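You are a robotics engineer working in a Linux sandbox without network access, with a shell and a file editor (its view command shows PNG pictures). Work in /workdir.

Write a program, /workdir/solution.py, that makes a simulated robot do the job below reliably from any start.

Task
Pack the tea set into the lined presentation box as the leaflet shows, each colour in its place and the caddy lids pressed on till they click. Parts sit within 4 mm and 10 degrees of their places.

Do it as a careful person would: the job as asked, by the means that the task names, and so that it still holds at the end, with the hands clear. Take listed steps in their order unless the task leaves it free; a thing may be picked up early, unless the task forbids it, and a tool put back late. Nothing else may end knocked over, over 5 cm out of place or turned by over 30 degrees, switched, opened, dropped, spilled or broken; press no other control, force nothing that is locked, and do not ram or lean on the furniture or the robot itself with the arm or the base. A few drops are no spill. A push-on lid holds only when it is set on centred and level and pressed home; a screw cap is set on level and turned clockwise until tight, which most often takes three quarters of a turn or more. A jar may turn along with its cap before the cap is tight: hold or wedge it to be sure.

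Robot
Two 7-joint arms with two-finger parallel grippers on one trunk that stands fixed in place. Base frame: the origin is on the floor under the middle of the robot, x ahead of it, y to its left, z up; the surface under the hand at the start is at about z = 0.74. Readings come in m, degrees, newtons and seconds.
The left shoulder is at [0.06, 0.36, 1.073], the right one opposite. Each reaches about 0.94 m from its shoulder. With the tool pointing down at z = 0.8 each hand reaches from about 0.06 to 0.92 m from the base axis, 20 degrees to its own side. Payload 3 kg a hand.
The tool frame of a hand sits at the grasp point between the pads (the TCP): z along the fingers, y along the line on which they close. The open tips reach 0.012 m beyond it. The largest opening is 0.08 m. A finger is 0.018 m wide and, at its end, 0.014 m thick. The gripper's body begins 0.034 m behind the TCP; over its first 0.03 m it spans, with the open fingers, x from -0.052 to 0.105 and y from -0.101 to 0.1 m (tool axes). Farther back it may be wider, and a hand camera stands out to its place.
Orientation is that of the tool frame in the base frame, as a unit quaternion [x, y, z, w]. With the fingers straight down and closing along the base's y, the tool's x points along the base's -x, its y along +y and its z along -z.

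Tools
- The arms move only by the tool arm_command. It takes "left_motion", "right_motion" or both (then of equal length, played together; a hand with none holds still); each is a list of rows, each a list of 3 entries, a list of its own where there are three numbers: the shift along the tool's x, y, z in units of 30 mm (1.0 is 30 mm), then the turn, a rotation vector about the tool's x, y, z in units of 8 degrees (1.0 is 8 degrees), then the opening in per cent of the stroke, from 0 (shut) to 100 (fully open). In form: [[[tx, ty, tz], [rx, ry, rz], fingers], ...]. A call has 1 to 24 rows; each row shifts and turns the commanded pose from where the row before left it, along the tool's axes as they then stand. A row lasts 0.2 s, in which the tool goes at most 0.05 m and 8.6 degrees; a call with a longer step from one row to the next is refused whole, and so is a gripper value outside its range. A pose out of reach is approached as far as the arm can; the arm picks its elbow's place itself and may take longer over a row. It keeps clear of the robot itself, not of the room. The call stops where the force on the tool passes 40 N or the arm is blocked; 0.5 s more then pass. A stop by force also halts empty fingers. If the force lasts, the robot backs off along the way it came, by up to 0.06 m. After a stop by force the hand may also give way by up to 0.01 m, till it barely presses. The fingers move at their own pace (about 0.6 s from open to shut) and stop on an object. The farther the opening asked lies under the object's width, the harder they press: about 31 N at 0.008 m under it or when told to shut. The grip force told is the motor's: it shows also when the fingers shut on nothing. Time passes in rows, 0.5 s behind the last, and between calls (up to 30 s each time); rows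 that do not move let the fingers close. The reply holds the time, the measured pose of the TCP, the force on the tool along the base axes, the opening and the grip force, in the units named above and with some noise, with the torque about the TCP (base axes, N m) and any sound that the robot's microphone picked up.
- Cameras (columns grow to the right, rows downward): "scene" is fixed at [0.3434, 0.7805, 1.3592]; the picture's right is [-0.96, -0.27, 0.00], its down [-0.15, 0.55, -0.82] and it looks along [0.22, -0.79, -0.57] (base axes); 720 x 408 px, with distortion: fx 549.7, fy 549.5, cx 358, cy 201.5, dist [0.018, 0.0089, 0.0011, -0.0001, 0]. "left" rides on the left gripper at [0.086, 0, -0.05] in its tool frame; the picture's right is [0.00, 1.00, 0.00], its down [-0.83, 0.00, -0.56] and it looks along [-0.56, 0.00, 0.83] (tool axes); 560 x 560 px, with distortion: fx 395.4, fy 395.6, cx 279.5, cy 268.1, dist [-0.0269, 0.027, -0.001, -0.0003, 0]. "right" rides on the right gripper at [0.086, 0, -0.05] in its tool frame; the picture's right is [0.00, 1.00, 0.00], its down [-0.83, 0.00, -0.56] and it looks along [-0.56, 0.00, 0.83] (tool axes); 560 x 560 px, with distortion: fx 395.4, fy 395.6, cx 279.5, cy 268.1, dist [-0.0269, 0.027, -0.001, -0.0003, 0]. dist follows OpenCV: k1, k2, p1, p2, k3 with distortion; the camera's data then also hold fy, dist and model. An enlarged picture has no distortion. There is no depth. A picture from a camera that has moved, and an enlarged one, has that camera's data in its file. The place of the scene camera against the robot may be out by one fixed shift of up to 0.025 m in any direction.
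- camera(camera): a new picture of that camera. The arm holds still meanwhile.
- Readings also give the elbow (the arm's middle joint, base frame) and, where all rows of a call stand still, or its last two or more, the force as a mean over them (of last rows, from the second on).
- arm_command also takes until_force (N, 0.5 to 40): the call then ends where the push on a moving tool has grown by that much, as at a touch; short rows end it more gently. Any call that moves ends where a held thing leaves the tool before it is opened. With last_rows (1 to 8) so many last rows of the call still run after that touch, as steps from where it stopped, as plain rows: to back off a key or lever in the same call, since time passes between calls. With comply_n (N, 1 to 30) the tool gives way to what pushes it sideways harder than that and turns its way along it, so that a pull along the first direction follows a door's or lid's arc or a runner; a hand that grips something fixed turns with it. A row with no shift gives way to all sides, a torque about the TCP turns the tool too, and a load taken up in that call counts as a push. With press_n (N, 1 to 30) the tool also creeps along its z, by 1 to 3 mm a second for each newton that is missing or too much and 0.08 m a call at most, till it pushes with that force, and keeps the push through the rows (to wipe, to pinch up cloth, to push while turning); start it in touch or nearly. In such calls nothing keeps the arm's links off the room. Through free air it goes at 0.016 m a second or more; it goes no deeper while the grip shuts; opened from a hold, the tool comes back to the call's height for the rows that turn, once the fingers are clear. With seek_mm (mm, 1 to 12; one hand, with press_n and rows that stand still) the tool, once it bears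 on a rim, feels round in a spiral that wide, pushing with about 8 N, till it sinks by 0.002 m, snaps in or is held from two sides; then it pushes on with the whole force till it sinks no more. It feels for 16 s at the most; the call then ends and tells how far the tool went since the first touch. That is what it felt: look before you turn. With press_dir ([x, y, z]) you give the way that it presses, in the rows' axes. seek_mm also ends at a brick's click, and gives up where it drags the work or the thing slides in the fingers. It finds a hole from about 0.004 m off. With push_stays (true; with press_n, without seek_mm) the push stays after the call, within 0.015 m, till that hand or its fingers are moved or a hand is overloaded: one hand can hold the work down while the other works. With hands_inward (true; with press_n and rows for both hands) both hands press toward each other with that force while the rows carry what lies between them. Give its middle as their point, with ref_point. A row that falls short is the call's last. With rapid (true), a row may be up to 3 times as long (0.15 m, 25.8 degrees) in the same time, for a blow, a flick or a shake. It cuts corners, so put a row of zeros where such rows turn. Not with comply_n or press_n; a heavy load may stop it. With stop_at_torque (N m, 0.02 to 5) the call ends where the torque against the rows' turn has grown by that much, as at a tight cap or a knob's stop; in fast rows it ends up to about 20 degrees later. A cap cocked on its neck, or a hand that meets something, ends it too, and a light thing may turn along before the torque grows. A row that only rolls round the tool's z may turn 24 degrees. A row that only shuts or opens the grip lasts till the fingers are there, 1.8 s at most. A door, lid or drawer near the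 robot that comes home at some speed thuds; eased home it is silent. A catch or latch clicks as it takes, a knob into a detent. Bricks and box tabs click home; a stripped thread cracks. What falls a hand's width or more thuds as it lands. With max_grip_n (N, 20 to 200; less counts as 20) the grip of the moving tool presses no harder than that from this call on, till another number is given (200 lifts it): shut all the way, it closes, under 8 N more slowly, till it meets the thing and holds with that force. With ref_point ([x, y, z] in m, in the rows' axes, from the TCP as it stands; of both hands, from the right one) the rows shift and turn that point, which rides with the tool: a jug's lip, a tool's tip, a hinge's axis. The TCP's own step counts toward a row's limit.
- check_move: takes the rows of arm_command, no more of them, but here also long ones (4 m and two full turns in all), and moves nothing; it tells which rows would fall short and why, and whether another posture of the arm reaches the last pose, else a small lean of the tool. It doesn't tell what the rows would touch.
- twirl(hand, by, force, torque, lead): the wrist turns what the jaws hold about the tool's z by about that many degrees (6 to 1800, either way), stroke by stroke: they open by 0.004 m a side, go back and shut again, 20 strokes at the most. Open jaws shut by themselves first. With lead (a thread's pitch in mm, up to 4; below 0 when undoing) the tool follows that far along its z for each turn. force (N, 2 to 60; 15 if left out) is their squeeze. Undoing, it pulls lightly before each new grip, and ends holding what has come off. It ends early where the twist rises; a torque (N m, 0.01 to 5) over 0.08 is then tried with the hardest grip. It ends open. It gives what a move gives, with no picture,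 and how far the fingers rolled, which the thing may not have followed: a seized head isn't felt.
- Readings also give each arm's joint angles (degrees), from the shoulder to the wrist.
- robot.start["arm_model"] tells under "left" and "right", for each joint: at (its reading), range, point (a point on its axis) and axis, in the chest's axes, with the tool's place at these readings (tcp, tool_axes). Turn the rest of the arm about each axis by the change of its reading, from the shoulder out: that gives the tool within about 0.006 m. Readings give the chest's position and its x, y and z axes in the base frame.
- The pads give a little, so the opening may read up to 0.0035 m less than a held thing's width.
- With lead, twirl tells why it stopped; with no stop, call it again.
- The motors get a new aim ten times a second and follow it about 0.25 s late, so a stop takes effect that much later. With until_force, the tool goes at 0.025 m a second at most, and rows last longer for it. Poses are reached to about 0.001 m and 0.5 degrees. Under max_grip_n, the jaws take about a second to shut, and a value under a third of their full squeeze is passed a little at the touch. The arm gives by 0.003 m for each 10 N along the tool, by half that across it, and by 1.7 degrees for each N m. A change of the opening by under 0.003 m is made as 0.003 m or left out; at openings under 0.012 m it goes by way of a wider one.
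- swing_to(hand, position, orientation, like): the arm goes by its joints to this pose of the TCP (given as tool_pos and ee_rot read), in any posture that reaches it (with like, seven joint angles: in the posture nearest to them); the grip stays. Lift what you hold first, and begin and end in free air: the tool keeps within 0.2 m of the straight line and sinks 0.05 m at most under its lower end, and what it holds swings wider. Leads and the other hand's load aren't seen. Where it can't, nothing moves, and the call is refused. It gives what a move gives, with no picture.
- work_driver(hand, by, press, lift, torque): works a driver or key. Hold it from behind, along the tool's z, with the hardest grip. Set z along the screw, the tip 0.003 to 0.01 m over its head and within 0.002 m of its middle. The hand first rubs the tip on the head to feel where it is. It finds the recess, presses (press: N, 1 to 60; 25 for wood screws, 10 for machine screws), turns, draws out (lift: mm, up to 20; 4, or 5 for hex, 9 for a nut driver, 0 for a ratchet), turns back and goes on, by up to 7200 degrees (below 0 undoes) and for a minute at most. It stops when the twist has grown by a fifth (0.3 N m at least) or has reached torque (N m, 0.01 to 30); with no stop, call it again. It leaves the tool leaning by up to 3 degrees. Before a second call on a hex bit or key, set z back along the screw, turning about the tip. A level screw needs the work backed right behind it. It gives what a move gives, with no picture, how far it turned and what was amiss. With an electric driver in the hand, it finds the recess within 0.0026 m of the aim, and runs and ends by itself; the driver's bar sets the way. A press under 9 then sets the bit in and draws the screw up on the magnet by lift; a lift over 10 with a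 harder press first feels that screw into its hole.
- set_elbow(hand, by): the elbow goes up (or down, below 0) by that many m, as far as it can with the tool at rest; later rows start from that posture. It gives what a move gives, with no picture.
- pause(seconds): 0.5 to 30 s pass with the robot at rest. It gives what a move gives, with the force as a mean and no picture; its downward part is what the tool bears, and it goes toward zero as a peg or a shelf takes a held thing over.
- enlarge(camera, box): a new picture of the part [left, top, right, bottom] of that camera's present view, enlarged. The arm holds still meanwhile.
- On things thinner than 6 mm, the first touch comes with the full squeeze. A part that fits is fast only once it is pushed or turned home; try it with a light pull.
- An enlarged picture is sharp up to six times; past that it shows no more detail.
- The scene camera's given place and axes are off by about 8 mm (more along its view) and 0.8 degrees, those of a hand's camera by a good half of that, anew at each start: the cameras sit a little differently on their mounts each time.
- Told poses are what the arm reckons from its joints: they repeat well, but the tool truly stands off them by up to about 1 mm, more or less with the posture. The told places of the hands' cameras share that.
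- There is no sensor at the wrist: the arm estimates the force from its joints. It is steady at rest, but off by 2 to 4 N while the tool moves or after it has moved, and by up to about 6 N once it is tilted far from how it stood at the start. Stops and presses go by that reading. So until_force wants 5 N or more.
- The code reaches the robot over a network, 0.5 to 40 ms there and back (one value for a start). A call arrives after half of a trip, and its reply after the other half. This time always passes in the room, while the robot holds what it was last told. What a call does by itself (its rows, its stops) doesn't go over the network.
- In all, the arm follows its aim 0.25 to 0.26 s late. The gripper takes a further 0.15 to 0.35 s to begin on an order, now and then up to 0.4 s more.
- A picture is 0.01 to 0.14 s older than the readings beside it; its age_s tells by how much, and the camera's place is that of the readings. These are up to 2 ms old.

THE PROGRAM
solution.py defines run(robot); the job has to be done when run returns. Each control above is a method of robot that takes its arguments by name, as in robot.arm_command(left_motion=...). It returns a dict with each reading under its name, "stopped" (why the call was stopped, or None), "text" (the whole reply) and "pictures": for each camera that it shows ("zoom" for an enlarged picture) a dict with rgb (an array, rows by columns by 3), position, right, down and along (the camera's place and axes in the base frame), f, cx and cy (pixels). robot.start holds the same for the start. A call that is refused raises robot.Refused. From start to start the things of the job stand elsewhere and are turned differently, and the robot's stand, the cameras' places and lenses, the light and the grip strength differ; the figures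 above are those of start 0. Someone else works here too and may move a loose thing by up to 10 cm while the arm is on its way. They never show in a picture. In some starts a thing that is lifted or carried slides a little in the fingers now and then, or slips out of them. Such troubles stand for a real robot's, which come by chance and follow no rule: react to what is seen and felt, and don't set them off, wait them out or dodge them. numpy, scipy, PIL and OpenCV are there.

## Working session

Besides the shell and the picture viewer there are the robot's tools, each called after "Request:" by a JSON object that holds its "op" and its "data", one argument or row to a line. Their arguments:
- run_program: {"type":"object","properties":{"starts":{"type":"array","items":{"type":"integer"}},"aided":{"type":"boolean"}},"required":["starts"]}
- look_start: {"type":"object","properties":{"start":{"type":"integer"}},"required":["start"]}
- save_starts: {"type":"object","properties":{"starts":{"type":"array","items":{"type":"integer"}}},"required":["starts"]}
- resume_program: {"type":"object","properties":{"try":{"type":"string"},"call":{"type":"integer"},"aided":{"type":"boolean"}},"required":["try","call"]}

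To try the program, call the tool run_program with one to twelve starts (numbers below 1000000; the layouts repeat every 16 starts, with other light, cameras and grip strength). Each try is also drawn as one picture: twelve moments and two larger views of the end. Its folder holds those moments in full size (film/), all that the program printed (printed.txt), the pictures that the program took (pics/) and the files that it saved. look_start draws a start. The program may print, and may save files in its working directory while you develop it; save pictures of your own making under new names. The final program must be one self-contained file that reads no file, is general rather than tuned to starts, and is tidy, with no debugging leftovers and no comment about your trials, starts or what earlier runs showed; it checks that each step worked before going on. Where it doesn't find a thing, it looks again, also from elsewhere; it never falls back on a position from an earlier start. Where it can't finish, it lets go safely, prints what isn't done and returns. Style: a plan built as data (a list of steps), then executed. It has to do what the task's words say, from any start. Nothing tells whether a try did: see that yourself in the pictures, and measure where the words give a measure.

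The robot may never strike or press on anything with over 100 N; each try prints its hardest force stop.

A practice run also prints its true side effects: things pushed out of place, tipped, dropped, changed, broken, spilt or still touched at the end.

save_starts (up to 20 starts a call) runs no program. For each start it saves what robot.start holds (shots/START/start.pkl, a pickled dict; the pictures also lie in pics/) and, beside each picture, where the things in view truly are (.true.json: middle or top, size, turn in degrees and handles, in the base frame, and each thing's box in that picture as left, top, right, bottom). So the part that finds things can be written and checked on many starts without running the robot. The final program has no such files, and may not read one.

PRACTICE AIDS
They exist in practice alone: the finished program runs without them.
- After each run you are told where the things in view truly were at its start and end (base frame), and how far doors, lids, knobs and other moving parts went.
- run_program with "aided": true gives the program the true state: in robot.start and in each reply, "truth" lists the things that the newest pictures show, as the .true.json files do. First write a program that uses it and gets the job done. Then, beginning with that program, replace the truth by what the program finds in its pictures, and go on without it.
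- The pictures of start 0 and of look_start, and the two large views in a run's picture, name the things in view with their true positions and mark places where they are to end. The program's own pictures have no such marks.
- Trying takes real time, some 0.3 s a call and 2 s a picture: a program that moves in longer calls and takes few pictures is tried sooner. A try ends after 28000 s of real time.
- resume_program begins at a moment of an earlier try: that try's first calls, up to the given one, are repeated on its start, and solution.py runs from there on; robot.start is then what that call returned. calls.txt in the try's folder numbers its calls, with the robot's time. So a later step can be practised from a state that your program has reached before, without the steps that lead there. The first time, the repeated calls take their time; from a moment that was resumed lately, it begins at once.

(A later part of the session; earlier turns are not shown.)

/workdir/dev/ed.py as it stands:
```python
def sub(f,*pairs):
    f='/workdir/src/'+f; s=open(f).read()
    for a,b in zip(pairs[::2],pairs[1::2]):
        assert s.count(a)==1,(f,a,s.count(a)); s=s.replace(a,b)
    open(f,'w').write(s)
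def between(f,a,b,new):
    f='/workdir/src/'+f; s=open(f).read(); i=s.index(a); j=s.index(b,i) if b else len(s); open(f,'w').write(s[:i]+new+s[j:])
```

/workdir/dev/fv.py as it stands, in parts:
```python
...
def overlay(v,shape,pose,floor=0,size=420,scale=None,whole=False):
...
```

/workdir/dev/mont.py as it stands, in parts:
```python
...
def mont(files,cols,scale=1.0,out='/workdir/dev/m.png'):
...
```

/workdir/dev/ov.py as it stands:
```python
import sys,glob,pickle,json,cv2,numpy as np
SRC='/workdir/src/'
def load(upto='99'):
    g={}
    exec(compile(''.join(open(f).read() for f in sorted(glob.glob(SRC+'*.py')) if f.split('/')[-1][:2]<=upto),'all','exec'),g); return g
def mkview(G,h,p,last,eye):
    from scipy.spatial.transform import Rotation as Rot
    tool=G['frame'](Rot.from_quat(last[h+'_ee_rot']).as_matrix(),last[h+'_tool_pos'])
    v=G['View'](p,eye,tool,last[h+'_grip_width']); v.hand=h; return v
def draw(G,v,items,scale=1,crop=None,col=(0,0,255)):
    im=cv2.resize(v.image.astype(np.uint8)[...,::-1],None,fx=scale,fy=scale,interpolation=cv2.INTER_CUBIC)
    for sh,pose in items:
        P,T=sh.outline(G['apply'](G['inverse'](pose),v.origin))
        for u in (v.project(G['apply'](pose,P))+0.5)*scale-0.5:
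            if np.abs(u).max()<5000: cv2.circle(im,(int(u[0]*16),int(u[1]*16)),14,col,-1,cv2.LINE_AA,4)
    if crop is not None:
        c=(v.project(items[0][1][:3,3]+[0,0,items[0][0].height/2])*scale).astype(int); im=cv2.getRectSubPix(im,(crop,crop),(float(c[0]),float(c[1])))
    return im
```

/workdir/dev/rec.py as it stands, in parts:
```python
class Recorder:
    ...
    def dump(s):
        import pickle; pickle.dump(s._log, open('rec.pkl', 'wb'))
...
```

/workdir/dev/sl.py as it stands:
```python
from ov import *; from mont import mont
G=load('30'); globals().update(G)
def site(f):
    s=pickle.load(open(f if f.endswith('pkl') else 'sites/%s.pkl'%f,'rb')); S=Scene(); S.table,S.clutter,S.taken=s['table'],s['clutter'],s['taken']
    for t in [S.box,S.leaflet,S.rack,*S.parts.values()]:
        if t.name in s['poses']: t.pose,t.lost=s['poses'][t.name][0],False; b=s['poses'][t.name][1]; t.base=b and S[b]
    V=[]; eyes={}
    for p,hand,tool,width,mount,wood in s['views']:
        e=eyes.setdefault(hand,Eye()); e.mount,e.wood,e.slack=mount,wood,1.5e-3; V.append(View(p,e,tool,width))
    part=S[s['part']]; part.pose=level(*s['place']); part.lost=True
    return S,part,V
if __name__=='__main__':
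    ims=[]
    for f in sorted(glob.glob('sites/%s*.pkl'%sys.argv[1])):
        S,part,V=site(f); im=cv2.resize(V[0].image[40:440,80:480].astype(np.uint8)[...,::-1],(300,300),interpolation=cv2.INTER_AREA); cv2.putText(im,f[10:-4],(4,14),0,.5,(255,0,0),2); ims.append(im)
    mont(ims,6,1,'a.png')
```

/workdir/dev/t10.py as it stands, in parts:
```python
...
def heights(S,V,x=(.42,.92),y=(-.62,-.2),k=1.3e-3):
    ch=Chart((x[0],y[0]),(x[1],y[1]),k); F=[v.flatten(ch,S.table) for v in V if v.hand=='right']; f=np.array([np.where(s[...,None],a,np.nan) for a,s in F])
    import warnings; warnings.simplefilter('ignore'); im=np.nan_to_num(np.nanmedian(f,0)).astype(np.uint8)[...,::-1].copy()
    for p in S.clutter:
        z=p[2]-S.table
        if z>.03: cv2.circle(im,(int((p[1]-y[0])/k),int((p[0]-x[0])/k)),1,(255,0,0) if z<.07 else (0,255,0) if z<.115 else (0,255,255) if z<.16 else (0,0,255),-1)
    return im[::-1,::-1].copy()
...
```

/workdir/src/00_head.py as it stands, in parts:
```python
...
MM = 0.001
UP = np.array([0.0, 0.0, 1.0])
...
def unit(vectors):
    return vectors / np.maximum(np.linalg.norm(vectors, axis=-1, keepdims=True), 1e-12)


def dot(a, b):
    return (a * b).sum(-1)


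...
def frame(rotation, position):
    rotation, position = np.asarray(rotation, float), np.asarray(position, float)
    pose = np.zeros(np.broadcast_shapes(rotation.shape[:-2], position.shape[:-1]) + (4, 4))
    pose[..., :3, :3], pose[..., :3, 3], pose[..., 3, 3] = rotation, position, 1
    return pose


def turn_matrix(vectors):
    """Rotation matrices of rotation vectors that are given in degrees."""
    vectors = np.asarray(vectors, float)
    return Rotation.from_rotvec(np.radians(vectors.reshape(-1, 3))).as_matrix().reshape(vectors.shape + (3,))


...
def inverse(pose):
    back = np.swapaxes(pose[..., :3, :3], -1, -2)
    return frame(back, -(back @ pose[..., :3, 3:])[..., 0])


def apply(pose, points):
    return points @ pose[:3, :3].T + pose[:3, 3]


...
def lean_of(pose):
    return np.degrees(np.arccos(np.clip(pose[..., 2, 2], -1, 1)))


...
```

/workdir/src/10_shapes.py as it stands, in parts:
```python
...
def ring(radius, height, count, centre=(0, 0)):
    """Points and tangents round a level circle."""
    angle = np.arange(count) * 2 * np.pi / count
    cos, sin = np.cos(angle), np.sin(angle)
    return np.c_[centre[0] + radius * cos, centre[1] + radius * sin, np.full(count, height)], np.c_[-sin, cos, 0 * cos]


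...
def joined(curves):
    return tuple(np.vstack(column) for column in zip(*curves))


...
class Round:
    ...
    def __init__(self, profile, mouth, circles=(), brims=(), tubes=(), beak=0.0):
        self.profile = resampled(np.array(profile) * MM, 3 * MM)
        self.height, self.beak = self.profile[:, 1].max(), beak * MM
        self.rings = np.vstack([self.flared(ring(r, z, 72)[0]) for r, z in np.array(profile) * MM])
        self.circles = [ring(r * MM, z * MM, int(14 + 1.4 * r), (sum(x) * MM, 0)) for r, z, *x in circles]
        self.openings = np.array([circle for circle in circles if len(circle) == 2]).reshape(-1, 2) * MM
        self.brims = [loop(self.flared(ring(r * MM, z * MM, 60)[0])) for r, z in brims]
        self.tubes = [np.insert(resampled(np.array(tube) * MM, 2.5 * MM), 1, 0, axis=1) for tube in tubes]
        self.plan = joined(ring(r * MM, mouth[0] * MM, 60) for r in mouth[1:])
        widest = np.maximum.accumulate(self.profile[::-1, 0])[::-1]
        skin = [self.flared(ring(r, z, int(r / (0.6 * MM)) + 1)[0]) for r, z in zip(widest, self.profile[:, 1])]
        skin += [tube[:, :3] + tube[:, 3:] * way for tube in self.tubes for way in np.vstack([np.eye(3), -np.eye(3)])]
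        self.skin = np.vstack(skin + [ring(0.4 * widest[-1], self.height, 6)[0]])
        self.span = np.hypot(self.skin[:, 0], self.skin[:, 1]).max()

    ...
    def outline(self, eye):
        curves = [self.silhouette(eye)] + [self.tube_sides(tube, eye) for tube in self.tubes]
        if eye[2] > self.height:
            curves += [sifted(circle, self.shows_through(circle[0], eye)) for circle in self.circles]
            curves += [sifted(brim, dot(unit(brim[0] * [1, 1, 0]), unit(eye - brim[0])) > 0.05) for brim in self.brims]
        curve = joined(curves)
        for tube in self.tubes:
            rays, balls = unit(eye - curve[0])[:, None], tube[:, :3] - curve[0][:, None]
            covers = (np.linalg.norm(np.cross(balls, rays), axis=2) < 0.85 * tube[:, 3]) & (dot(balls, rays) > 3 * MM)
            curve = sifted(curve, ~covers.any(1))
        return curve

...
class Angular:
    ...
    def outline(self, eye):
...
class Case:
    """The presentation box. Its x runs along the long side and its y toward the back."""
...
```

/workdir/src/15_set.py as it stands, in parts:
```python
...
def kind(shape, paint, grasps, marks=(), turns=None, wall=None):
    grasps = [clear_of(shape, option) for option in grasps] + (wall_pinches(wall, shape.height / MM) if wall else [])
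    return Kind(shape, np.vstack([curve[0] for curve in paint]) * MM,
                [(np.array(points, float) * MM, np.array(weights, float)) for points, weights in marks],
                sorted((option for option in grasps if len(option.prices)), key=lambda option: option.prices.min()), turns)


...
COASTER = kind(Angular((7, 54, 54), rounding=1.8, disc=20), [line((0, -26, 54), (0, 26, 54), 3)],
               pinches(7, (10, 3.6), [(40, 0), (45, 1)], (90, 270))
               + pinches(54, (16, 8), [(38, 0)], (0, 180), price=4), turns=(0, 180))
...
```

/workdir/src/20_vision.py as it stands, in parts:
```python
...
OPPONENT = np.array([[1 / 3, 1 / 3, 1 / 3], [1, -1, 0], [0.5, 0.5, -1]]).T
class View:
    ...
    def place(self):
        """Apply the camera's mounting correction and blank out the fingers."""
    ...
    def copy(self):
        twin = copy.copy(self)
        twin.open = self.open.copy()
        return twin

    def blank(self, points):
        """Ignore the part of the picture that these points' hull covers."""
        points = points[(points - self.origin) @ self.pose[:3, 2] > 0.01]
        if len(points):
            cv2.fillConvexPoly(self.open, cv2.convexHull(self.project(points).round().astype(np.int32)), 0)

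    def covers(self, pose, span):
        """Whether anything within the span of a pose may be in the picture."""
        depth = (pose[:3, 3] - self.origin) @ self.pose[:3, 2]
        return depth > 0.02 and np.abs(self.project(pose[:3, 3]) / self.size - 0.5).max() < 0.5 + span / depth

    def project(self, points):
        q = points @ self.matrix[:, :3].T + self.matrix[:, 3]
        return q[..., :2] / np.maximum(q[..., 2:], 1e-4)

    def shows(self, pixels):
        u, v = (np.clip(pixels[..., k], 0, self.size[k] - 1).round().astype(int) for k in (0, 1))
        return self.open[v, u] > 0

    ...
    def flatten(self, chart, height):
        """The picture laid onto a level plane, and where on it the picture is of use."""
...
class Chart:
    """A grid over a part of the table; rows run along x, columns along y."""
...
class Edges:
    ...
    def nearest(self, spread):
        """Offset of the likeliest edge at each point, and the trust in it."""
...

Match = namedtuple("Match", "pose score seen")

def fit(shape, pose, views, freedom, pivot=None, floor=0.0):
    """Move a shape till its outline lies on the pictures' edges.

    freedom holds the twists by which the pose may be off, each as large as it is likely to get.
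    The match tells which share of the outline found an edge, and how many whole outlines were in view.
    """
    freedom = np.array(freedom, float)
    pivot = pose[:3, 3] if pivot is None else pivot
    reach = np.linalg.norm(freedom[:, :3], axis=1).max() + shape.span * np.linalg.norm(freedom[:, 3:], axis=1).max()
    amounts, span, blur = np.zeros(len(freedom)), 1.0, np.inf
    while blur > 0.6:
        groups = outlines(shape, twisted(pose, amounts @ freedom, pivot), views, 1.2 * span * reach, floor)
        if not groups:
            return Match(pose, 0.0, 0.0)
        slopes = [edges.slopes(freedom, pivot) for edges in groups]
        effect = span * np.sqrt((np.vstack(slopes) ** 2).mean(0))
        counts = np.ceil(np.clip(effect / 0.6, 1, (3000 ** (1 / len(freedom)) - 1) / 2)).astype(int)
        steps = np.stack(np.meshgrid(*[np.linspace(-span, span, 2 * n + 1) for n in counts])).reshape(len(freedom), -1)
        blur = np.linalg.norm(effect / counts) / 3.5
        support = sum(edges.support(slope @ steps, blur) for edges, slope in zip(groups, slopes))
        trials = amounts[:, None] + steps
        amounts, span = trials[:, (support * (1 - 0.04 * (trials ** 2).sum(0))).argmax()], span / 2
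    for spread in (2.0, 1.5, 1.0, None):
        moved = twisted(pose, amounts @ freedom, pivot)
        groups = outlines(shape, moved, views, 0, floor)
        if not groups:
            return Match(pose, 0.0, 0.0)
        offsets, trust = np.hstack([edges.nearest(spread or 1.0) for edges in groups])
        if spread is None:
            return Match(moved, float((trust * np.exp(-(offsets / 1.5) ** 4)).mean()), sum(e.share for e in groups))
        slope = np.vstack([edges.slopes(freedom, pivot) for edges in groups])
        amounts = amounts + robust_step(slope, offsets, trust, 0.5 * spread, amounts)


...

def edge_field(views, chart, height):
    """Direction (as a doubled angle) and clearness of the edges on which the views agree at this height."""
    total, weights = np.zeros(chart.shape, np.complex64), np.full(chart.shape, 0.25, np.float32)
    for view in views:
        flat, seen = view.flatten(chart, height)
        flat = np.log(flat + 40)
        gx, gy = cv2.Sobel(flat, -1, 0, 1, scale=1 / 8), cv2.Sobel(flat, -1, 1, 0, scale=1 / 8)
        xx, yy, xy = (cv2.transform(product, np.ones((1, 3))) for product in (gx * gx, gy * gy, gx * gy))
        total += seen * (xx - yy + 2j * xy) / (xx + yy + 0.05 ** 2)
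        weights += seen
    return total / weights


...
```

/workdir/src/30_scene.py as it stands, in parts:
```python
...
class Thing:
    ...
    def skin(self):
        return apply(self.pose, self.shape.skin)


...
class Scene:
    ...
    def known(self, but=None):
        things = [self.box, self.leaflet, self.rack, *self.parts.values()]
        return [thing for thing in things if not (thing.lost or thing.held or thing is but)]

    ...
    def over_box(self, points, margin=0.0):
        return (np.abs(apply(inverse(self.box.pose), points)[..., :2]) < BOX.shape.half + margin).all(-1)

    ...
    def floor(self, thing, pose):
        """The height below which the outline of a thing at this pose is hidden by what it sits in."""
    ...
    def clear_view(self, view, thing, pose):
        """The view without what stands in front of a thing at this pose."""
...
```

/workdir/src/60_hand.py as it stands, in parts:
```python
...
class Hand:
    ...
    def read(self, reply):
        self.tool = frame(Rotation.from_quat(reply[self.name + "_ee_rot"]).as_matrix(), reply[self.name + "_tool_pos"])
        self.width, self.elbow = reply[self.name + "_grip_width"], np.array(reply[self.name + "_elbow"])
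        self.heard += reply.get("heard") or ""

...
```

View /workdir/dev/a.png

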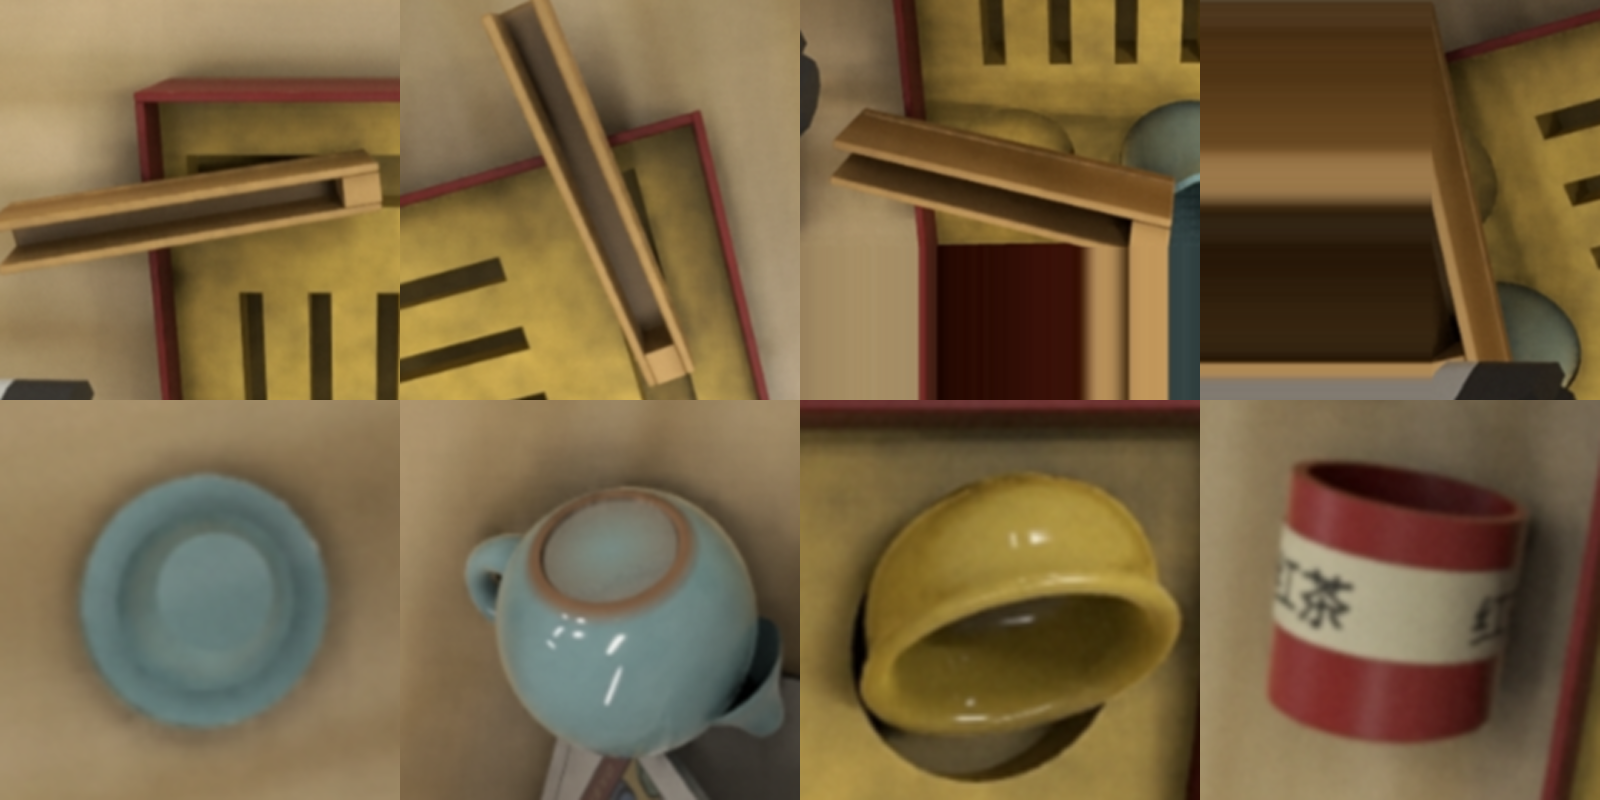

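```bash
cd /workdir/dev; export OMP_NUM_THREADS=1 OPENBLAS_NUM_THREADS=1; cp -r ../src ../src_bak_c10; python3 - <<'E'
from ed import *
sub('10_shapes.py','''        self.plan = joined(ring(r * MM, mouth[0] * MM, 60) for r in mouth[1:])
''','''        self.plan = joined(ring(r * MM, mouth[0] * MM, 60) for r in mouth[1:])
        self.sole = ring(self.profile[0, 0], 0, int(14 + 1.4 * profile[0][0]))
''','''        curve = joined(curves)
        for tube in self.tubes:''','''        curve = joined(curves + [self.sole] * int(eye[2] < 0))
        for tube in self.tubes:''')
sub('20_vision.py','''Match = namedtuple("Match", "pose score seen")''','''Match = namedtuple("Match", "pose score seen count", defaults=(0.0, 0.0, 0))''',
'''            return Match(pose, 0.0, 0.0)
        slopes = [edges''','''            return Match(pose)
        slopes = [edges''','''            return Match(pose, 0.0, 0.0)
        offsets, trust = np.hstack([edges.nearest(spread or''','''            return Match(pose)
        offsets, trust = np.hstack([edges.nearest(spread or''',
'''            return Match(pose, 0.0, 0.0)
        offsets, trust = np.hstack(found)''','''            return Match(pose)
        offsets, trust = np.hstack(found)''',
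'''            return Match(moved, float((trust * np.exp(-(offsets / 1.5) ** 4)).mean()), sum(e.share for e in groups))
''','''            hits = trust * np.exp(-(offsets / 1.5) ** 4)
            return Match(moved, hits.mean(), sum(edges.share for edges in groups), len(hits))
''','''    The match tells which share of the outline found an edge, and how many whole outlines were in view.
''','''    The match tells which share of the outline found an edge, and how many whole outlines, and points, were in view.
''','''        flat = np.log(flat + 40)
        gx, gy = cv2.Sobel(flat, -1, 0, 1, scale=1 / 8), cv2.Sobel(flat, -1, 1, 0, scale=1 / 8)
        xx, yy, xy = (cv2.transform(product, np.ones((1, 3))) for product in (gx * gx, gy * gy, gx * gy))
        total += seen * (xx - yy + 2j * xy) / (xx + yy + 0.05 ** 2)
''','''        total += seen * edge_directions(flat)
''','''def edge_field(views, chart, height):
    """Direction (as a doubled angle) and clearness of the edges on which the views agree at this height."""
''','''def edge_directions(image):
    """Direction (as a doubled angle) and clearness of the edge at each pixel."""
    image = np.log(image + 40)
    gx, gy = cv2.Sobel(image, -1, 0, 1, scale=1 / 8), cv2.Sobel(image, -1, 1, 0, scale=1 / 8)
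    xx, yy, xy = (cv2.transform(product, np.ones((1, 3))) for product in (gx * gx, gy * gy, gx * gy))
    return (xx - yy + 2j * xy) / (xx + yy + 0.05 ** 2)


def edge_field(views, chart, height):
    """The edges on which the views agree at this height."""
''')
E
cat > fl.py <<'E'
"""prototype of the finder for fallen parts"""
from sl import *
import time

def likeness(view, colour):
    """How much each pixel looks like this colour."""
    error = (np.log((view.image + 8) / (view.eye.wood + 8)) @ OPPONENT - colour) / [0.7, 0.1 + 0.3 * abs(colour[1]), 0.13]
    return np.exp(-dot(error, error)).astype(np.float32)

def patches(S, part, views, area):
    chart = Chart(*area, 4 * MM); heights = S.table + np.arange(10, 75, 12) * MM
    totals, counts = np.zeros((2, len(heights), *chart.shape), np.float32)
    for view in views:
        view = view.copy()
        for other in S.known(but=part):
            if other is S.leaflet or other.colour == part.colour: view.blank(other.skin())
        view.image = likeness(view, part.colour) * view.open
        view.open = np.ones_like(view.open)
        for k, height in enumerate(heights):
            flat, seen = view.flatten(chart, height)
            totals[k] += seen * np.sqrt(cv2.GaussianBlur(flat, (0, 0), 3)); counts[k] += seen
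    votes = totals / (counts + 0.5)
    places = chart.places(*np.indices(chart.shape))
    away = np.linalg.norm(places - part.place[:2], axis=2)
    worth = votes.max(0) - 0.8 * away
    worth[votes.max(0) < 0.2] = -9
    worth -= 0.3 * (cKDTree(S.taken).query(places)[0] < 5 * MM)
    while worth.max() > -1:
        k = np.unravel_index(worth.argmax(), worth.shape)
        yield np.r_[places[k], heights[votes[:, k[0], k[1]].argmax()]], worth[k]
        worth[np.linalg.norm(places - places[k], axis=2) < 0.04] = -9

class Lookout:
    PIXEL, REACH, SIZE = 2.0 * MM, 26, 80
    def __init__(s, view, places, colour):
        s.view = view; middle = places.mean(0); s.middle = middle
        s.zoom = np.linalg.norm(view.origin - middle) / view.lens[0, 0] / s.PIXEL
        field = edge_directions(view.image) * view.open
        layers = np.dstack([field.real, field.imag, (likeness(view, colour)) * view.open]).astype(np.float32)
        layers = cv2.GaussianBlur(layers, (0, 0), 0.75 / s.zoom)
        s.centre = view.project(middle)
        warp = np.c_[s.zoom * np.eye(2), s.SIZE - s.zoom * s.centre]
        crop = cv2.warpAffine(layers, warp, (2 * s.SIZE + 1,) * 2)
        s.windows = np.lib.stride_tricks.sliding_window_view(np.ascontiguousarray(crop.transpose(2, 0, 1)), (2 * s.REACH + 1,) * 2, (1, 2))
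        u, v = s.pixels(places, s.REACH); s.index = v * (2 * s.REACH + 1) + u
    def pixels(s, points, limit):
        return ((s.view.project(points) - s.centre) * s.zoom + limit).round().clip(0, 2 * limit).astype(int).T
    def answer(s, shape, pose, body):
        points, tangents = shape.outline(apply(inverse(pose), s.view.origin))
        points, tangents = apply(pose, points[::2]), tangents[::2] @ pose[:3, :3].T
        along = (unit(s.view.project(points + 1e-4 * tangents) - s.view.project(points)) @ [1j, 1]) ** 2
        u, v = s.pixels(points, s.SIZE - s.REACH)
        edges = np.tensordot(-np.r_[along.real, along.imag].astype(np.float32), s.windows[:2, v, u].reshape(2 * len(u), -1), 1) / (len(u) + 15)
        u, v = s.pixels(apply(pose, body), s.SIZE - s.REACH)
        return (edges + CW * s.windows[2, v, u].mean(0).ravel())[s.index]
CW = 0.15
def tumbles(part, views, spot, ground, count=8):
    shape = part.shape; centre = shape.height / 2 * UP
    steps = np.arange(-27, 28, 2.25) * MM
    places = np.stack(np.meshgrid(steps, steps, steps), -1).reshape(-1, 3) + spot
    lookouts = [Lookout(view, places, part.colour) for view in views]
    chance = np.random.default_rng(0)
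    body = centre + 0.75 * (chance.choice(shape.skin, 24) - centre)
    def placed(turn):
        pose = frame(turn, spot - turn @ centre)
        answer = sum(l.answer(shape, pose, body) for l in lookouts) / len(views)
        answer -= places[:, 2] + ((shape.skin[::7] - centre) @ turn[2]).min() < ground - 4 * MM
        return answer.max(), frame(turn, places[answer.argmax()] - turn @ centre)
    def best(found, count):
        kept = []
        for a, pose in sorted(found, key=lambda f: -f[0]):
            if not any(same(part, pose, other) for _, other in kept): kept.append((a, pose))
            if len(kept) == count: break
        return kept
    n = 1200 if part.kind.turns else 250
    found = best(map(placed, Rotation.random(n, random_state=0).as_matrix()), 16)
    found = [max([f, *map(placed, turn_matrix(chance.normal(size=(20, 3)) * 8) @ f[1][:3, :3])], key=lambda f: f[0]) for f in found]
    return best(found, count)
def same(part, a, b):
    c = part.shape.height / 2 * UP
    if np.linalg.norm(apply(a, c) - apply(b, c)) > 8 * MM: return False
    cos = np.abs((a[:3, :3] * b[:3, :3]).sum(0)) if part.kind is COASTER else (a[:3, :3] * b[:3, :3]).sum(0)
    return cos[2] > .94 and (cos[0] > .9 or not part.kind.turns)
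def tumbling(part, pose, shift, turn):
    axes = pose[:3, :3].T[:3 if part.kind.turns else 2]
    return [np.r_[shift * way, 0, 0, 0] for way in np.eye(3)] + [np.r_[0, 0, 0, np.radians(turn) * axis] for axis in axes]
def settle(S, part, views, pose):
    for shift, turn in ((2.5 * MM, 7), (1.2 * MM, 4)):
        c = apply(pose, part.shape.height / 2 * UP)
        V = [S.clear_view(v, part, pose) for v in views]
        m = fit(part.shape, pose, V, tumbling(part, pose, shift, turn), c, S.floor(part, pose) if part.kind is not COASTER or S.over_box(c) else 0); pose = m.pose
    return m
def merit(m): return (m.score - .5) * m.count
def locate(S, part, views, area, verbose=True, n=4):
    best = None
    for spot, worth in itertools.islice(patches(S, part, views, area), n):
        V = [v for v in views if v.covers(frame(np.eye(3), spot), 0) and v.shows(v.project(spot))][:4]
        if len(V) < 2: continue
        t = time.time(); H = tumbles(part, V, spot, S.table + S.over_box(spot, -.02) * Case.FLOOR); t1 = time.time()
        M = [settle(S, part, V, p) for a, p in H]; k = int(np.argmax([merit(m) for m in M])); m = M[k]
        if verbose: print('   spot', spot.round(3), 'worth %.2f' % worth, 'views', len(V), 'rank', k, 'coarse %.2f' % H[k][0], 'score %.2f n %d lean %.0f' % (m.score, m.count, lean_of(m.pose)), apply(m.pose, part.shape.height / 2 * UP).round(3), 'others', [('%.2f/%.0f' % (x.score, lean_of(x.pose))) for x in M if x is not m][:5], '%.0f+%.0fs' % (t1 - t, time.time() - t1))
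        if best is None or m.score > best[0].score: best = m, V
        if m.score > .8: break
    return best
def show(S, part, v, pose, label):
    from fv import overlay
    im = overlay(v, part.shape, pose, 0, 240); cv2.putText(im, label, (4, 14), 0, .45, (255, 0, 0), 1); return im
if __name__ == '__main__':
    ims = []
    for f in sorted(sum((glob.glob('sites/%s*.pkl' % a) for a in sys.argv[2:]), [])):
        S, part, V = site(f); print(f, flush=True)
        b = locate(S, part, V[:3], (part.place[:2] - .17, part.place[:2] + .17))
        if b: ims.append(show(S, part, b[1][0], b[0].pose, '%s %.2f %.0f' % (f[10:-4], b[0].score, lean_of(b[0].pose))))
    mont(ims, 7, 1, sys.argv[1])
E
(timeout 560 python3 fl.py b.png 024-9 > o2.txt 2>&1 &); timeout 560 python3 fl.py a.png 024-5 > o1.txt 2>&1; cat o1.txt | cut -c1-200
```

```text
sites/024-5_blackcup.pkl
   spot [0.385 0.377 0.81 ] worth 0.68 views 3 rank 2 coarse 0.25 score 0.42 n 287 lean 76 [0.385 0.362 0.782] others ['0.40/89', '0.40/74', '0.34/111', '0.35/111', '0.33/109'] 2+0s
   spot [0.341 0.373 0.81 ] worth 0.67 views 3 rank 3 coarse 0.23 score 0.43 n 292 lean 75 [0.33  0.362 0.782] others ['0.40/76', '0.39/88', '0.36/80', '0.35/113', '0.36/85'] 2+1s
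   spot [0.429 0.377 0.786] worth 0.65 views 3 rank 0 coarse 0.28 score 0.53 n 269 lean 88 [0.432 0.372 0.756] others ['0.43/92', '0.27/106', '0.43/90', '0.50/87', '0.44/94'] 2+0s
   spot [0.405 0.257 0.75 ] worth 0.57 views 3 rank 0 coarse 0.63 score 0.96 n 300 lean 1 [0.408 0.258 0.754] others ['0.80/13', '0.79/30', '0.73/18', '0.76/30', '0.81/157'] 2+1s
sites/024-5_bluecup.pkl
   spot [0.626 0.125 0.786] worth 0.41 views 3 rank 3 coarse 0.50 score 0.86 n 352 lean 74 [0.624 0.125 0.789] others ['0.65/18', '0.72/23', '0.69/20', '0.73/132', '0.63/146'] 2+1s
sites/024-5_coaster2.pkl
   spot [ 0.579 -0.139  0.75 ] worth 0.43 views 3 rank 0 coarse 0.32 score 0.55 n 389 lean 36 [ 0.555 -0.161  0.778] others ['0.53/96', '0.42/39', '0.49/61', '0.38/74', '0.50/171'] 7+3s
   spot [ 0.659 -0.147  0.762] worth 0.38 views 3 rank 0 coarse 0.38 score 0.96 n 148 lean 162 [ 0.678 -0.167  0.769] others ['0.55/88', '0.65/122', '0.63/154', '0.48/44', '0.49/134'] 7+2s
sites/024-5_coaster4.pkl
   spot [ 0.604 -0.161  0.75 ] worth 0.51 views 3 rank 0 coarse 0.34 score 0.87 n 476 lean 72 [ 0.623 -0.146  0.775] others ['0.87/90', '0.64/90', '0.85/91', '0.87/72', '0.57/89'] 7+1s
sites/024-5_greencup.pkl
   spot [0.546 0.205 0.75 ] worth 0.59 views 3 rank 0 coarse 0.61 score 0.75 n 326 lean 15 [0.544 0.209 0.755] others ['0.69/23', '0.72/20', '0.60/174', '0.66/146', '0.72/147'] 2+1s
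   spot [0.414 0.173 0.762] worth 0.23 views 3 rank 4 coarse 0.47 score 0.68 n 167 lean 153 [0.414 0.178 0.767] others ['0.00/9', '0.00/40', '0.65/151', '0.00/38', '0.66/159'] 2+0s
   spot [0.662 0.137 0.786] worth 0.21 views 3 rank 0 coarse 0.34 score 0.64 n 246 lean 88 [0.663 0.152 0.776] others ['0.43/4', '0.60/91', '0.46/119', '0.47/17', '0.46/15'] 2+0s
   spot [0.514 0.181 0.81 ] worth 0.19 views 3 rank 2 coarse 0.34 score 0.64 n 276 lean 109 [0.541 0.204 0.777] others ['0.50/5', '0.61/110', '0.63/107', '0.59/105', '0.53/110'] 2+1s
sites/024-5_greenlid.pkl
   spot [ 0.692 -0.124  0.798] worth 0.66 views 3 rank 1 coarse 0.51 score 0.80 n 216 lean 11 [ 0.692 -0.126  0.807] others ['0.79/19', '0.80/19', '0.58/150', '0.54/11', '0.61/158'] 2+0s
sites/024-5_pinkcup.pkl
   spot [0.685 0.201 0.774] worth 0.38 views 3 rank 1 coarse 0.36 score 0.83 n 281 lean 40 [0.689 0.184 0.759] others ['0.70/119', '0.72/37', '0.48/64', '0.46/64', '0.43/83'] 2+1s
sites/024-5_pitcher.pkl
   spot [ 0.692 -0.071  0.786] worth 0.49 views 3 rank 7 coarse 0.50 score 0.87 n 231 lean 0 [ 0.691 -0.062  0.775] others ['0.75/172', '0.76/171', '0.70/172', '0.75/174', '0.65/177'] 5+1s
sites/024-5_redcaddy.pkl
   spot [ 0.435 -0.259  0.786] worth 0.33 views 3 rank 6 coarse 0.15 score 0.42 n 127 lean 162 [ 0.429 -0.275  0.765] others ['0.39/86', '0.38/77', '0.41/94', '0.37/121', '0.39/82'] 2+1s
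   spot [ 0.427 -0.203  0.774] worth 0.23 views 3 rank 1 coarse 0.30 score 0.84 n 351 lean 90 [ 0.429 -0.218  0.764] others ['0.80/90', '0.47/118', '0.45/129', '0.45/177', '0.44/60'] 2+1s
sites/024-5_scoop.pkl
   spot [ 0.55  -0.096  0.762] worth 0.53 views 3 rank 1 coarse 0.47 score 0.74 n 613 lean 16 [ 0.552 -0.126  0.78 ] others ['0.67/78', '0.61/4', '0.72/101', '0.69/101', '0.70/87'] 6+2s
   spot [ 0.554 -0.136  0.762] worth 0.46 views 3 rank 0 coarse 0.58 score 0.90 n 696 lean 11 [ 0.554 -0.148  0.785] others ['0.75/11', '0.74/13', '0.73/12', '0.76/12', '0.80/11'] 6+3s
sites/024-5_teapot.pkl
   spot [0.697 0.128 0.774] worth 0.78 views 3 rank 0 coarse 0.53 score 0.87 n 524 lean 76 [0.694 0.129 0.783] others ['0.62/94', '0.50/78', '0.80/76', '0.48/101', '0.78/76'] 11+2s
sites/024-5_whitecup.pkl
   spot [0.62  0.125 0.75 ] worth 0.72 views 3 rank 0 coarse 0.72 score 0.97 n 283 lean 2 [0.617 0.127 0.764] others ['0.97/1', '0.82/153', '0.77/143', '0.73/130', '0.79/157'] 2+1s
```

```bash
cd /workdir/dev; sleep 20; cut -c1-125 o2.txt; python3 -c "
import cv2,numpy as np
a,b=cv2.imread('a.png'),cv2.imread('b.png'); cv2.imwrite('a.png',np.vstack([a,b]))"
```

```text
sites/024-9_blackcup.pkl
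   spot [0.622 0.203 0.774] worth 0.57 views 3 rank 3 coarse 0.56 score 0.77 n 169 lean 138 [0.621 0.198 0.798] others ['0.00
   spot [0.622 0.243 0.75 ] worth 0.40 views 3 rank 4 coarse 0.35 score 0.67 n 164 lean 143 [0.614 0.226 0.777] others ['0.54
   spot [0.662 0.207 0.75 ] worth 0.29 views 3 rank 3 coarse 0.43 score 0.00 n 0 lean 65 [0.635 0.2   0.777] others ['0.43/36
   spot [0.586 0.223 0.81 ] worth 0.20 views 3 rank 7 coarse 0.33 score 0.64 n 184 lean 122 [0.56  0.224 0.777] others ['0.56
sites/024-9_coaster1.pkl
   spot [ 0.667 -0.054  0.786] worth 0.47 views 3 rank 1 coarse 0.33 score 0.56 n 438 lean 134 [ 0.67  -0.047  0.789] others 
   spot [ 0.667 -0.014  0.81 ] worth 0.45 views 3 rank 1 coarse 0.33 score 0.55 n 460 lean 48 [ 0.667 -0.026  0.817] others [
   spot [0.559 0.022 0.774] worth 0.45 views 3 rank 5 coarse 0.27 score 0.54 n 439 lean 89 [0.532 0.037 0.791] others ['0.49/
   spot [0.555 0.094 0.75 ] worth 0.45 views 3 rank 1 coarse 0.26 score 0.61 n 213 lean 75 [0.552 0.095 0.763] others ['0.47/
sites/024-9_coaster2.pkl
   spot [ 0.653 -0.063  0.798] worth 0.42 views 3 rank 6 coarse 0.32 score 0.62 n 396 lean 78 [ 0.666 -0.062  0.804] others [
   spot [ 0.561 -0.027  0.762] worth 0.39 views 3 rank 0 coarse 0.34 score 0.57 n 346 lean 79 [ 0.56  -0.044  0.79 ] others [
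   spot [ 0.629 -0.031  0.75 ] worth 0.37 views 3 rank 6 coarse 0.30 score 0.59 n 534 lean 86 [ 0.638 -0.04   0.773] others [
   spot [ 0.593 -0.051  0.774] worth 0.36 views 3 rank 1 coarse 0.31 score 0.55 n 324 lean 81 [ 0.565 -0.042  0.783] others [
sites/024-9_greencaddy.pkl
   spot [ 0.584 -0.183  0.75 ] worth 0.38 views 3 rank 0 coarse 0.32 score 0.41 n 296 lean 168 [ 0.58  -0.184  0.76 ] others 
   spot [ 0.536 -0.123  0.762] worth 0.29 views 3 rank 1 coarse 0.32 score 0.83 n 351 lean 90 [ 0.527 -0.129  0.763] others [
sites/024-9_greencup.pkl
   spot [0.45  0.13  0.762] worth 0.61 views 3 rank 0 coarse 0.53 score 0.78 n 342 lean 6 [0.447 0.129 0.753] others ['0.63/2
   spot [0.454 0.17  0.798] worth 0.25 views 3 rank 1 coarse 0.25 score 0.51 n 358 lean 34 [0.448 0.139 0.774] others ['0.45/
   spot [0.426 0.098 0.75 ] worth 0.22 views 3 rank 3 coarse 0.51 score 0.77 n 345 lean 5 [0.447 0.129 0.752] others ['0.68/3
   spot [0.474 0.098 0.75 ] worth 0.17 views 3 rank 0 coarse 0.57 score 0.73 n 357 lean 35 [0.449 0.125 0.756] others ['0.73/
sites/024-9_pinkcup.pkl
   spot [0.631 0.29  0.762] worth 0.47 views 3 rank 0 coarse 0.48 score 0.82 n 302 lean 47 [0.631 0.283 0.76 ] others ['0.68/
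sites/024-9_scoop.pklTraceback (most recent call last):
  File "<string>", line 3, in <module>
    a,b=cv2.imread('a.png'),cv2.imread('b.png'); cv2.imwrite('a.png',np.vstack([a,b]))
                                                                     ~~~~~~~~~^^^^^^^
    return _nx.concatenate(arrs, 0, dtype=dtype, casting=casting)
           ~~~~~~~~~~~~~~~^^^^^^^^^^^^^^^^^^^^^^^^^^^^^^^^^^^^^^^
ValueError: all the input array dimensions except for the concatenation axis must match exactly, but along dimension 1, the array at index 0 has size 1680 and the array at index 1 has size 1296
```

View /workdir/dev/a.png

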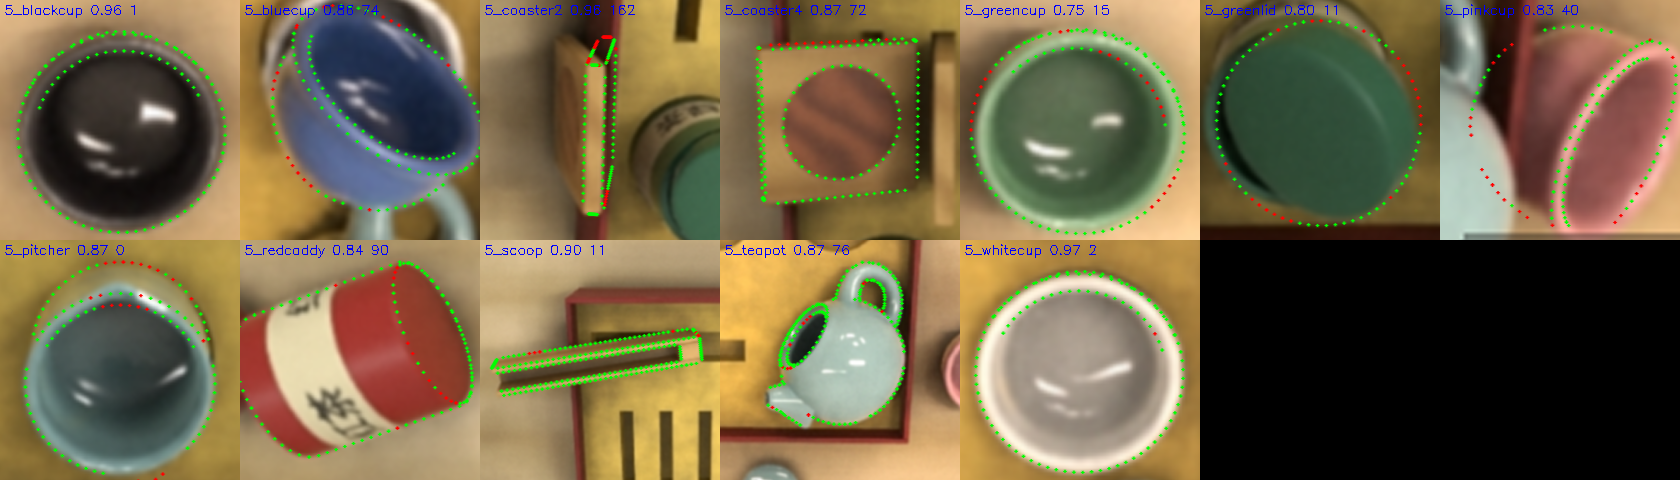

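```bash
cd /workdir/dev; export OMP_NUM_THREADS=1 OPENBLAS_NUM_THREADS=1; python3 - <<'E'
from fl import *
def lk(view,colour):
    hue=np.log((view.image + 8) / (view.eye.wood + 8)) @ OPPONENT
    def p(c,s): e=(hue-c)/s; return np.exp(-dot(e,e))
    own=p(colour,[0.8, 0.1 + 0.3 * abs(colour[1]), 0.14])
    return own/(own+p((0,0,0),[.8,.1,.14])*3+p((-.1,.04,.4),[.8,.1,.14])*3+0.15)
ims=[]
for n,k in (('024-9_coaster2',0),('024-10_coaster3',0),('024-10_scoop',0),('024-13_coaster4',0),('024-9_greencaddy',0),('024-10_potlid',0)):
    S,part,V=site(n); v=V[k]
    ims.append(cv2.resize(np.vstack([v.image[...,::-1],255*likeness(v,part.colour)[...,None]*np.ones(3),255*lk(v,part.colour)[...,None]*np.ones(3)]).astype(np.uint8),None,fx=.5,fy=.5,interpolation=cv2.INTER_AREA))
mont(ims,6,1,'a.png')
E
```

```text
(no output)
```

View /workdir/dev/a.png

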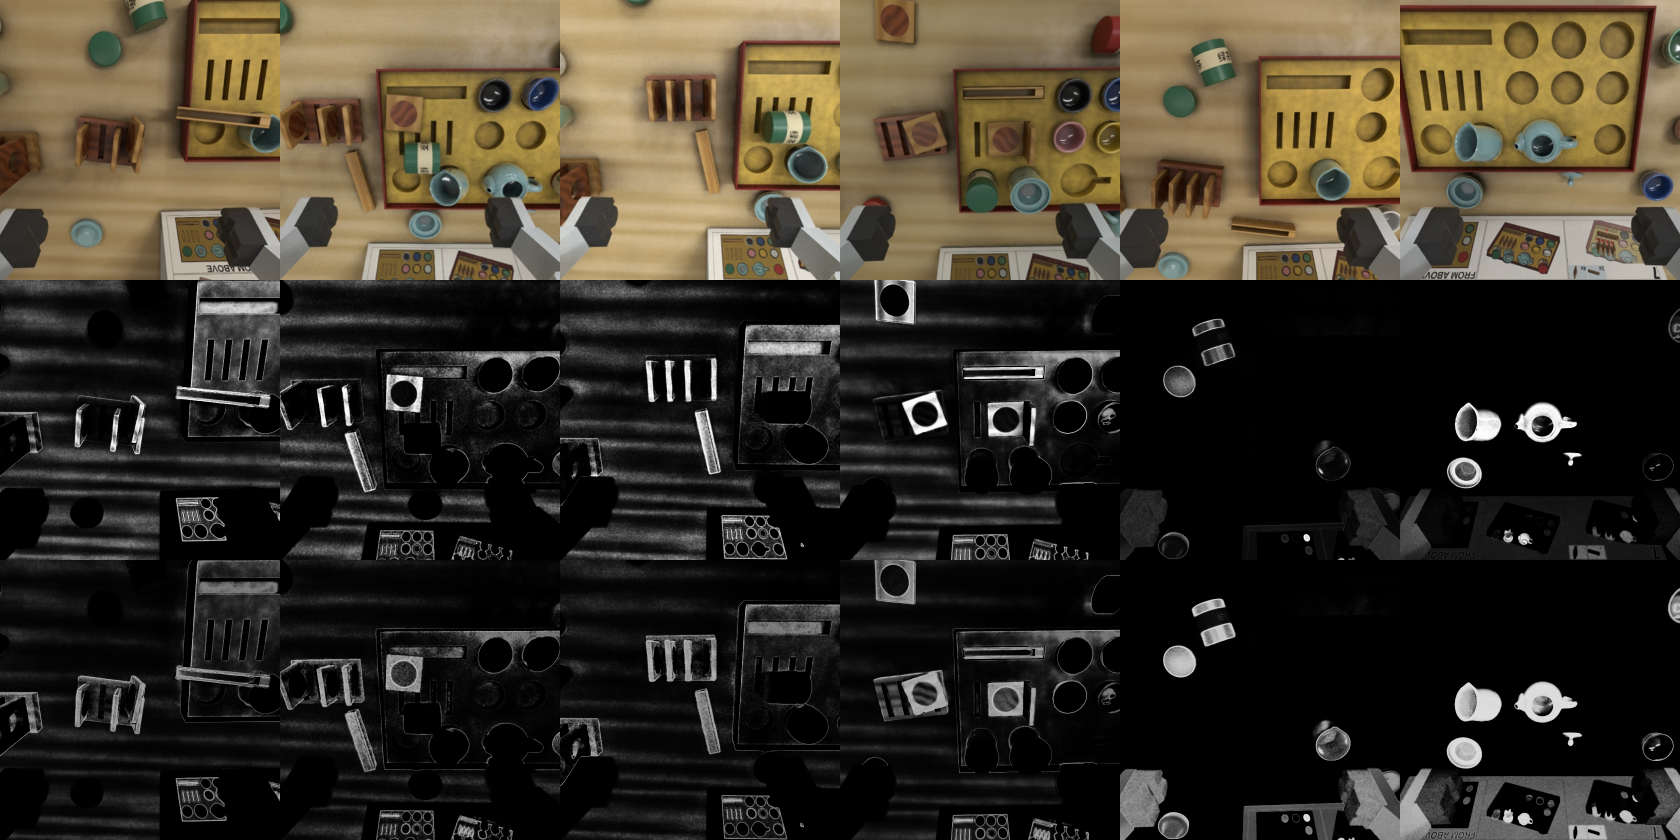

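```bash
cd /workdir/dev; export OMP_NUM_THREADS=1 OPENBLAS_NUM_THREADS=1; python3 - <<'E'
s=open('fl.py').read()
def sub(a,b):
    global s
    assert s.count(a)==1,a
    s=s.replace(a,b)
sub("[0.7, 0.1 + 0.3 * abs(colour[1]), 0.13]","[0.9, 0.08 + 0.6 * abs(colour[1]), 0.1 + 0.3 * abs(colour[2])]")
sub("view.image = likeness(view, part.colour) * view.open","view.image = cv2.blur(np.abs(edge_directions(view.image)), (7, 7)) * likeness(view, part.colour) * view.open")
sub("worth = votes.max(0) - 0.8 * away","worth = votes.max(0) - 1.0 * away")
sub("worth[votes.max(0) < 0.2] = -9","worth[votes.max(0) < 0.1] = -9")
sub("query(places)[0] < 5 * MM","query(places)[0] < 12 * MM")
sub("""        V = [S.clear_view(v, part, pose) for v in views]
        m = fit(part.shape, pose, V, tumbling(part, pose, shift, turn), c, S.floor(part, pose) if part.kind is not COASTER or S.over_box(c) else 0); pose = m.pose""",
"""        m = fit(part.shape, pose, views, tumbling(part, pose, shift, turn), c, S.over_box(c) * (S.table + Case.LINING)); pose = m.pose""")
sub("        if len(V) < 2: continue\n","""        if len(V) < 2: continue
        V = [v.copy() for v in V]
        for v, o in itertools.product(V, S.known(but=part)):
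            if o.kind is part.kind and o.colour == part.colour:
                for p in o.shape.outline(apply(inverse(o.pose), v.origin))[0]: cv2.circle(v.open, v.project(apply(o.pose, p)).round().astype(int), 3, 0, -1)
""")
sub("        b = locate(S, part, V[:3], (part.place[:2] - .17, part.place[:2] + .17))","""        b = locate(S, part, V[:3], (part.place[:2] - .17, part.place[:2] + .17), n=6, verbose=False)
        if b: print('  ', b[2], '%.2f n%d lean %.0f' % (b[0].score, b[0].count, lean_of(b[0].pose)), apply(b[0].pose, part.shape.height / 2 * UP).round(3)); pickle.dump(b[0].pose, open(f.replace('sites/', 'found/'), 'wb'))""")
sub("best = m, V\n","best = m, V, tried\n")
sub("    for spot, worth in itertools.islice(patches(S, part, views, area), n):","    for tried, (spot, worth) in enumerate(itertools.islice(patches(S, part, views, area), n)):")
sub("print(f, flush=True)","print(f[10:-4], end='', flush=True)")
sub("im = overlay(v, part.shape, pose, 0, 240)","sh = copy.copy(part.shape); sh.span *= 1.3; im = overlay(v, sh, pose, 0, 240)")
open('fl.py','w').write(s)
E
mkdir -p found; (timeout 1500 python3 fl.py b.png 024-9 024-13 > o2.txt 2>&1 &); timeout 570 python3 fl.py c.png 024-5 024-10 > o1.txt 2>&1; cat o1.txt o2.txt
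```

```text
10_coaster1   0 0.85 n476 lean 90 [ 0.596 -0.212  0.772]
10_coaster3   0 0.85 n447 lean 91 [ 0.583 -0.131  0.767]
10_coaster4   0 0.89 n446 lean 88 [ 0.583 -0.131  0.767]
10_greencaddy   0 0.88 n306 lean 90 [ 0.635 -0.104  0.787]
10_greencup   2 0.95 n350 lean 1 [0.603 0.303 0.754]
10_pinkcup   0 0.71 n303 lean 172 [0.664 0.257 0.752]
10_pitcher   1 0.68 n319 lean 147 [ 0.693 -0.062  0.783]
10_potlid   2 0.77 n253 lean 55 [0.76  0.076 0.758]
10_scoop   0 0.89 n448 lean 178 [ 0.705 -0.212  0.747]
10_whitecup   0 0.89 n360 lean 27 [0.5   0.121 0.758]
10_yellowcup   2 0.81 n158 lean 7 [0.618 0.128 0.751]
5_blackcup   0 0.96 n300 lean 1 [0.408 0.258 0.754]
5_bluecup   1 0.79 n348 lean 73 [0.624 0.125 0.786]
5_coaster2   0 0.90 n337 lean 179 [ 0.685 -0.262  0.783]
5_coaster4   2 0.86 n455 lean 91 [ 0.623 -0.146  0.775]
5_greencup   3 0.96 n350 lean 2 [0.413 0.174 0.754]
5_greenlid   2 0.83 n213 lean 28 [ 0.692 -0.126  0.809]
5_pinkcup   3 0.78 n340 lean 74 [0.623 0.125 0.788]
5_pitcher   1 0.84 n253 lean 5 [ 0.693 -0.061  0.774]
5_redcaddy   5 0.84 n351 lean 90 [ 0.429 -0.218  0.764]
5_scoop   1 0.91 n634 lean 12 [ 0.553 -0.148  0.785]
5_teapot   2 0.73 n374 lean 80 [0.694 0.129 0.782]
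5_whitecup   0 0.97 n282 lean 2 [0.617 0.127 0.764]
13_coaster2   0 0.88 n304 lean 90 [ 0.621 -0.093  0.766]
13_coaster3   0 0.92 n388 lean 90 [ 0.621 -0.093  0.767]
13_coaster4   0 0.87 n342 lean 91 [ 0.621 -0.093  0.766]
13_pinkcup   0 0.98 n282 lean 1 [0.616 0.001 0.763]
13_redcaddy   0 0.88 n258 lean 90 [0.477 0.059 0.762]
13_teapot   2 0.79 n487 lean 161 [0.772 0.12  0.766]
13_whitecup   0 0.99 n314 lean 3 [0.62  0.129 0.764]
9_blackcup   0 0.90 n329 lean 9 [0.623 0.2   0.79 ]
9_coaster1   2 0.63 n363 lean 106 [0.676 0.003 0.788]
9_coaster2   2 0.90 n329 lean 166 [ 0.701 -0.146  0.782]
9_greencaddy   0 0.83 n351 lean 90 [ 0.527 -0.129  0.763]
9_greencup   0 0.77 n343 lean 6 [0.447 0.129 0.753]
9_pinkcup   0 0.80 n349 lean 47 [0.631 0.283 0.76 ]
9_scoop   2 0.83 n672 lean 15 [ 0.67  -0.023  0.799]
9_strainer   0 0.82 n309 lean 180 [ 0.898 -0.236  0.75 ]
9_teapot   1 0.88 n457 lean 109 [0.851 0.345 0.771]
9_yellowcup   1 0.91 n281 lean 3 [0.619 0.164 0.763]
```

```bash
cd /workdir/dev; export OMP_NUM_THREADS=1 OPENBLAS_NUM_THREADS=1; python3 - <<'E'
from fl import *
ims=[]
for n in '10_pinkcup 10_pitcher 10_potlid 10_scoop 10_whitecup 5_greenlid 9_scoop 9_teapot'.split():
    S,part,V=site('024-'+n); p=pickle.load(open('found/024-%s.pkl'%n,'rb'))
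    for v in V[:3]: ims.append(show(S,part,v,p,n))
mont(ims,6,1,'a.png')
E
```

```text
(no output)
```

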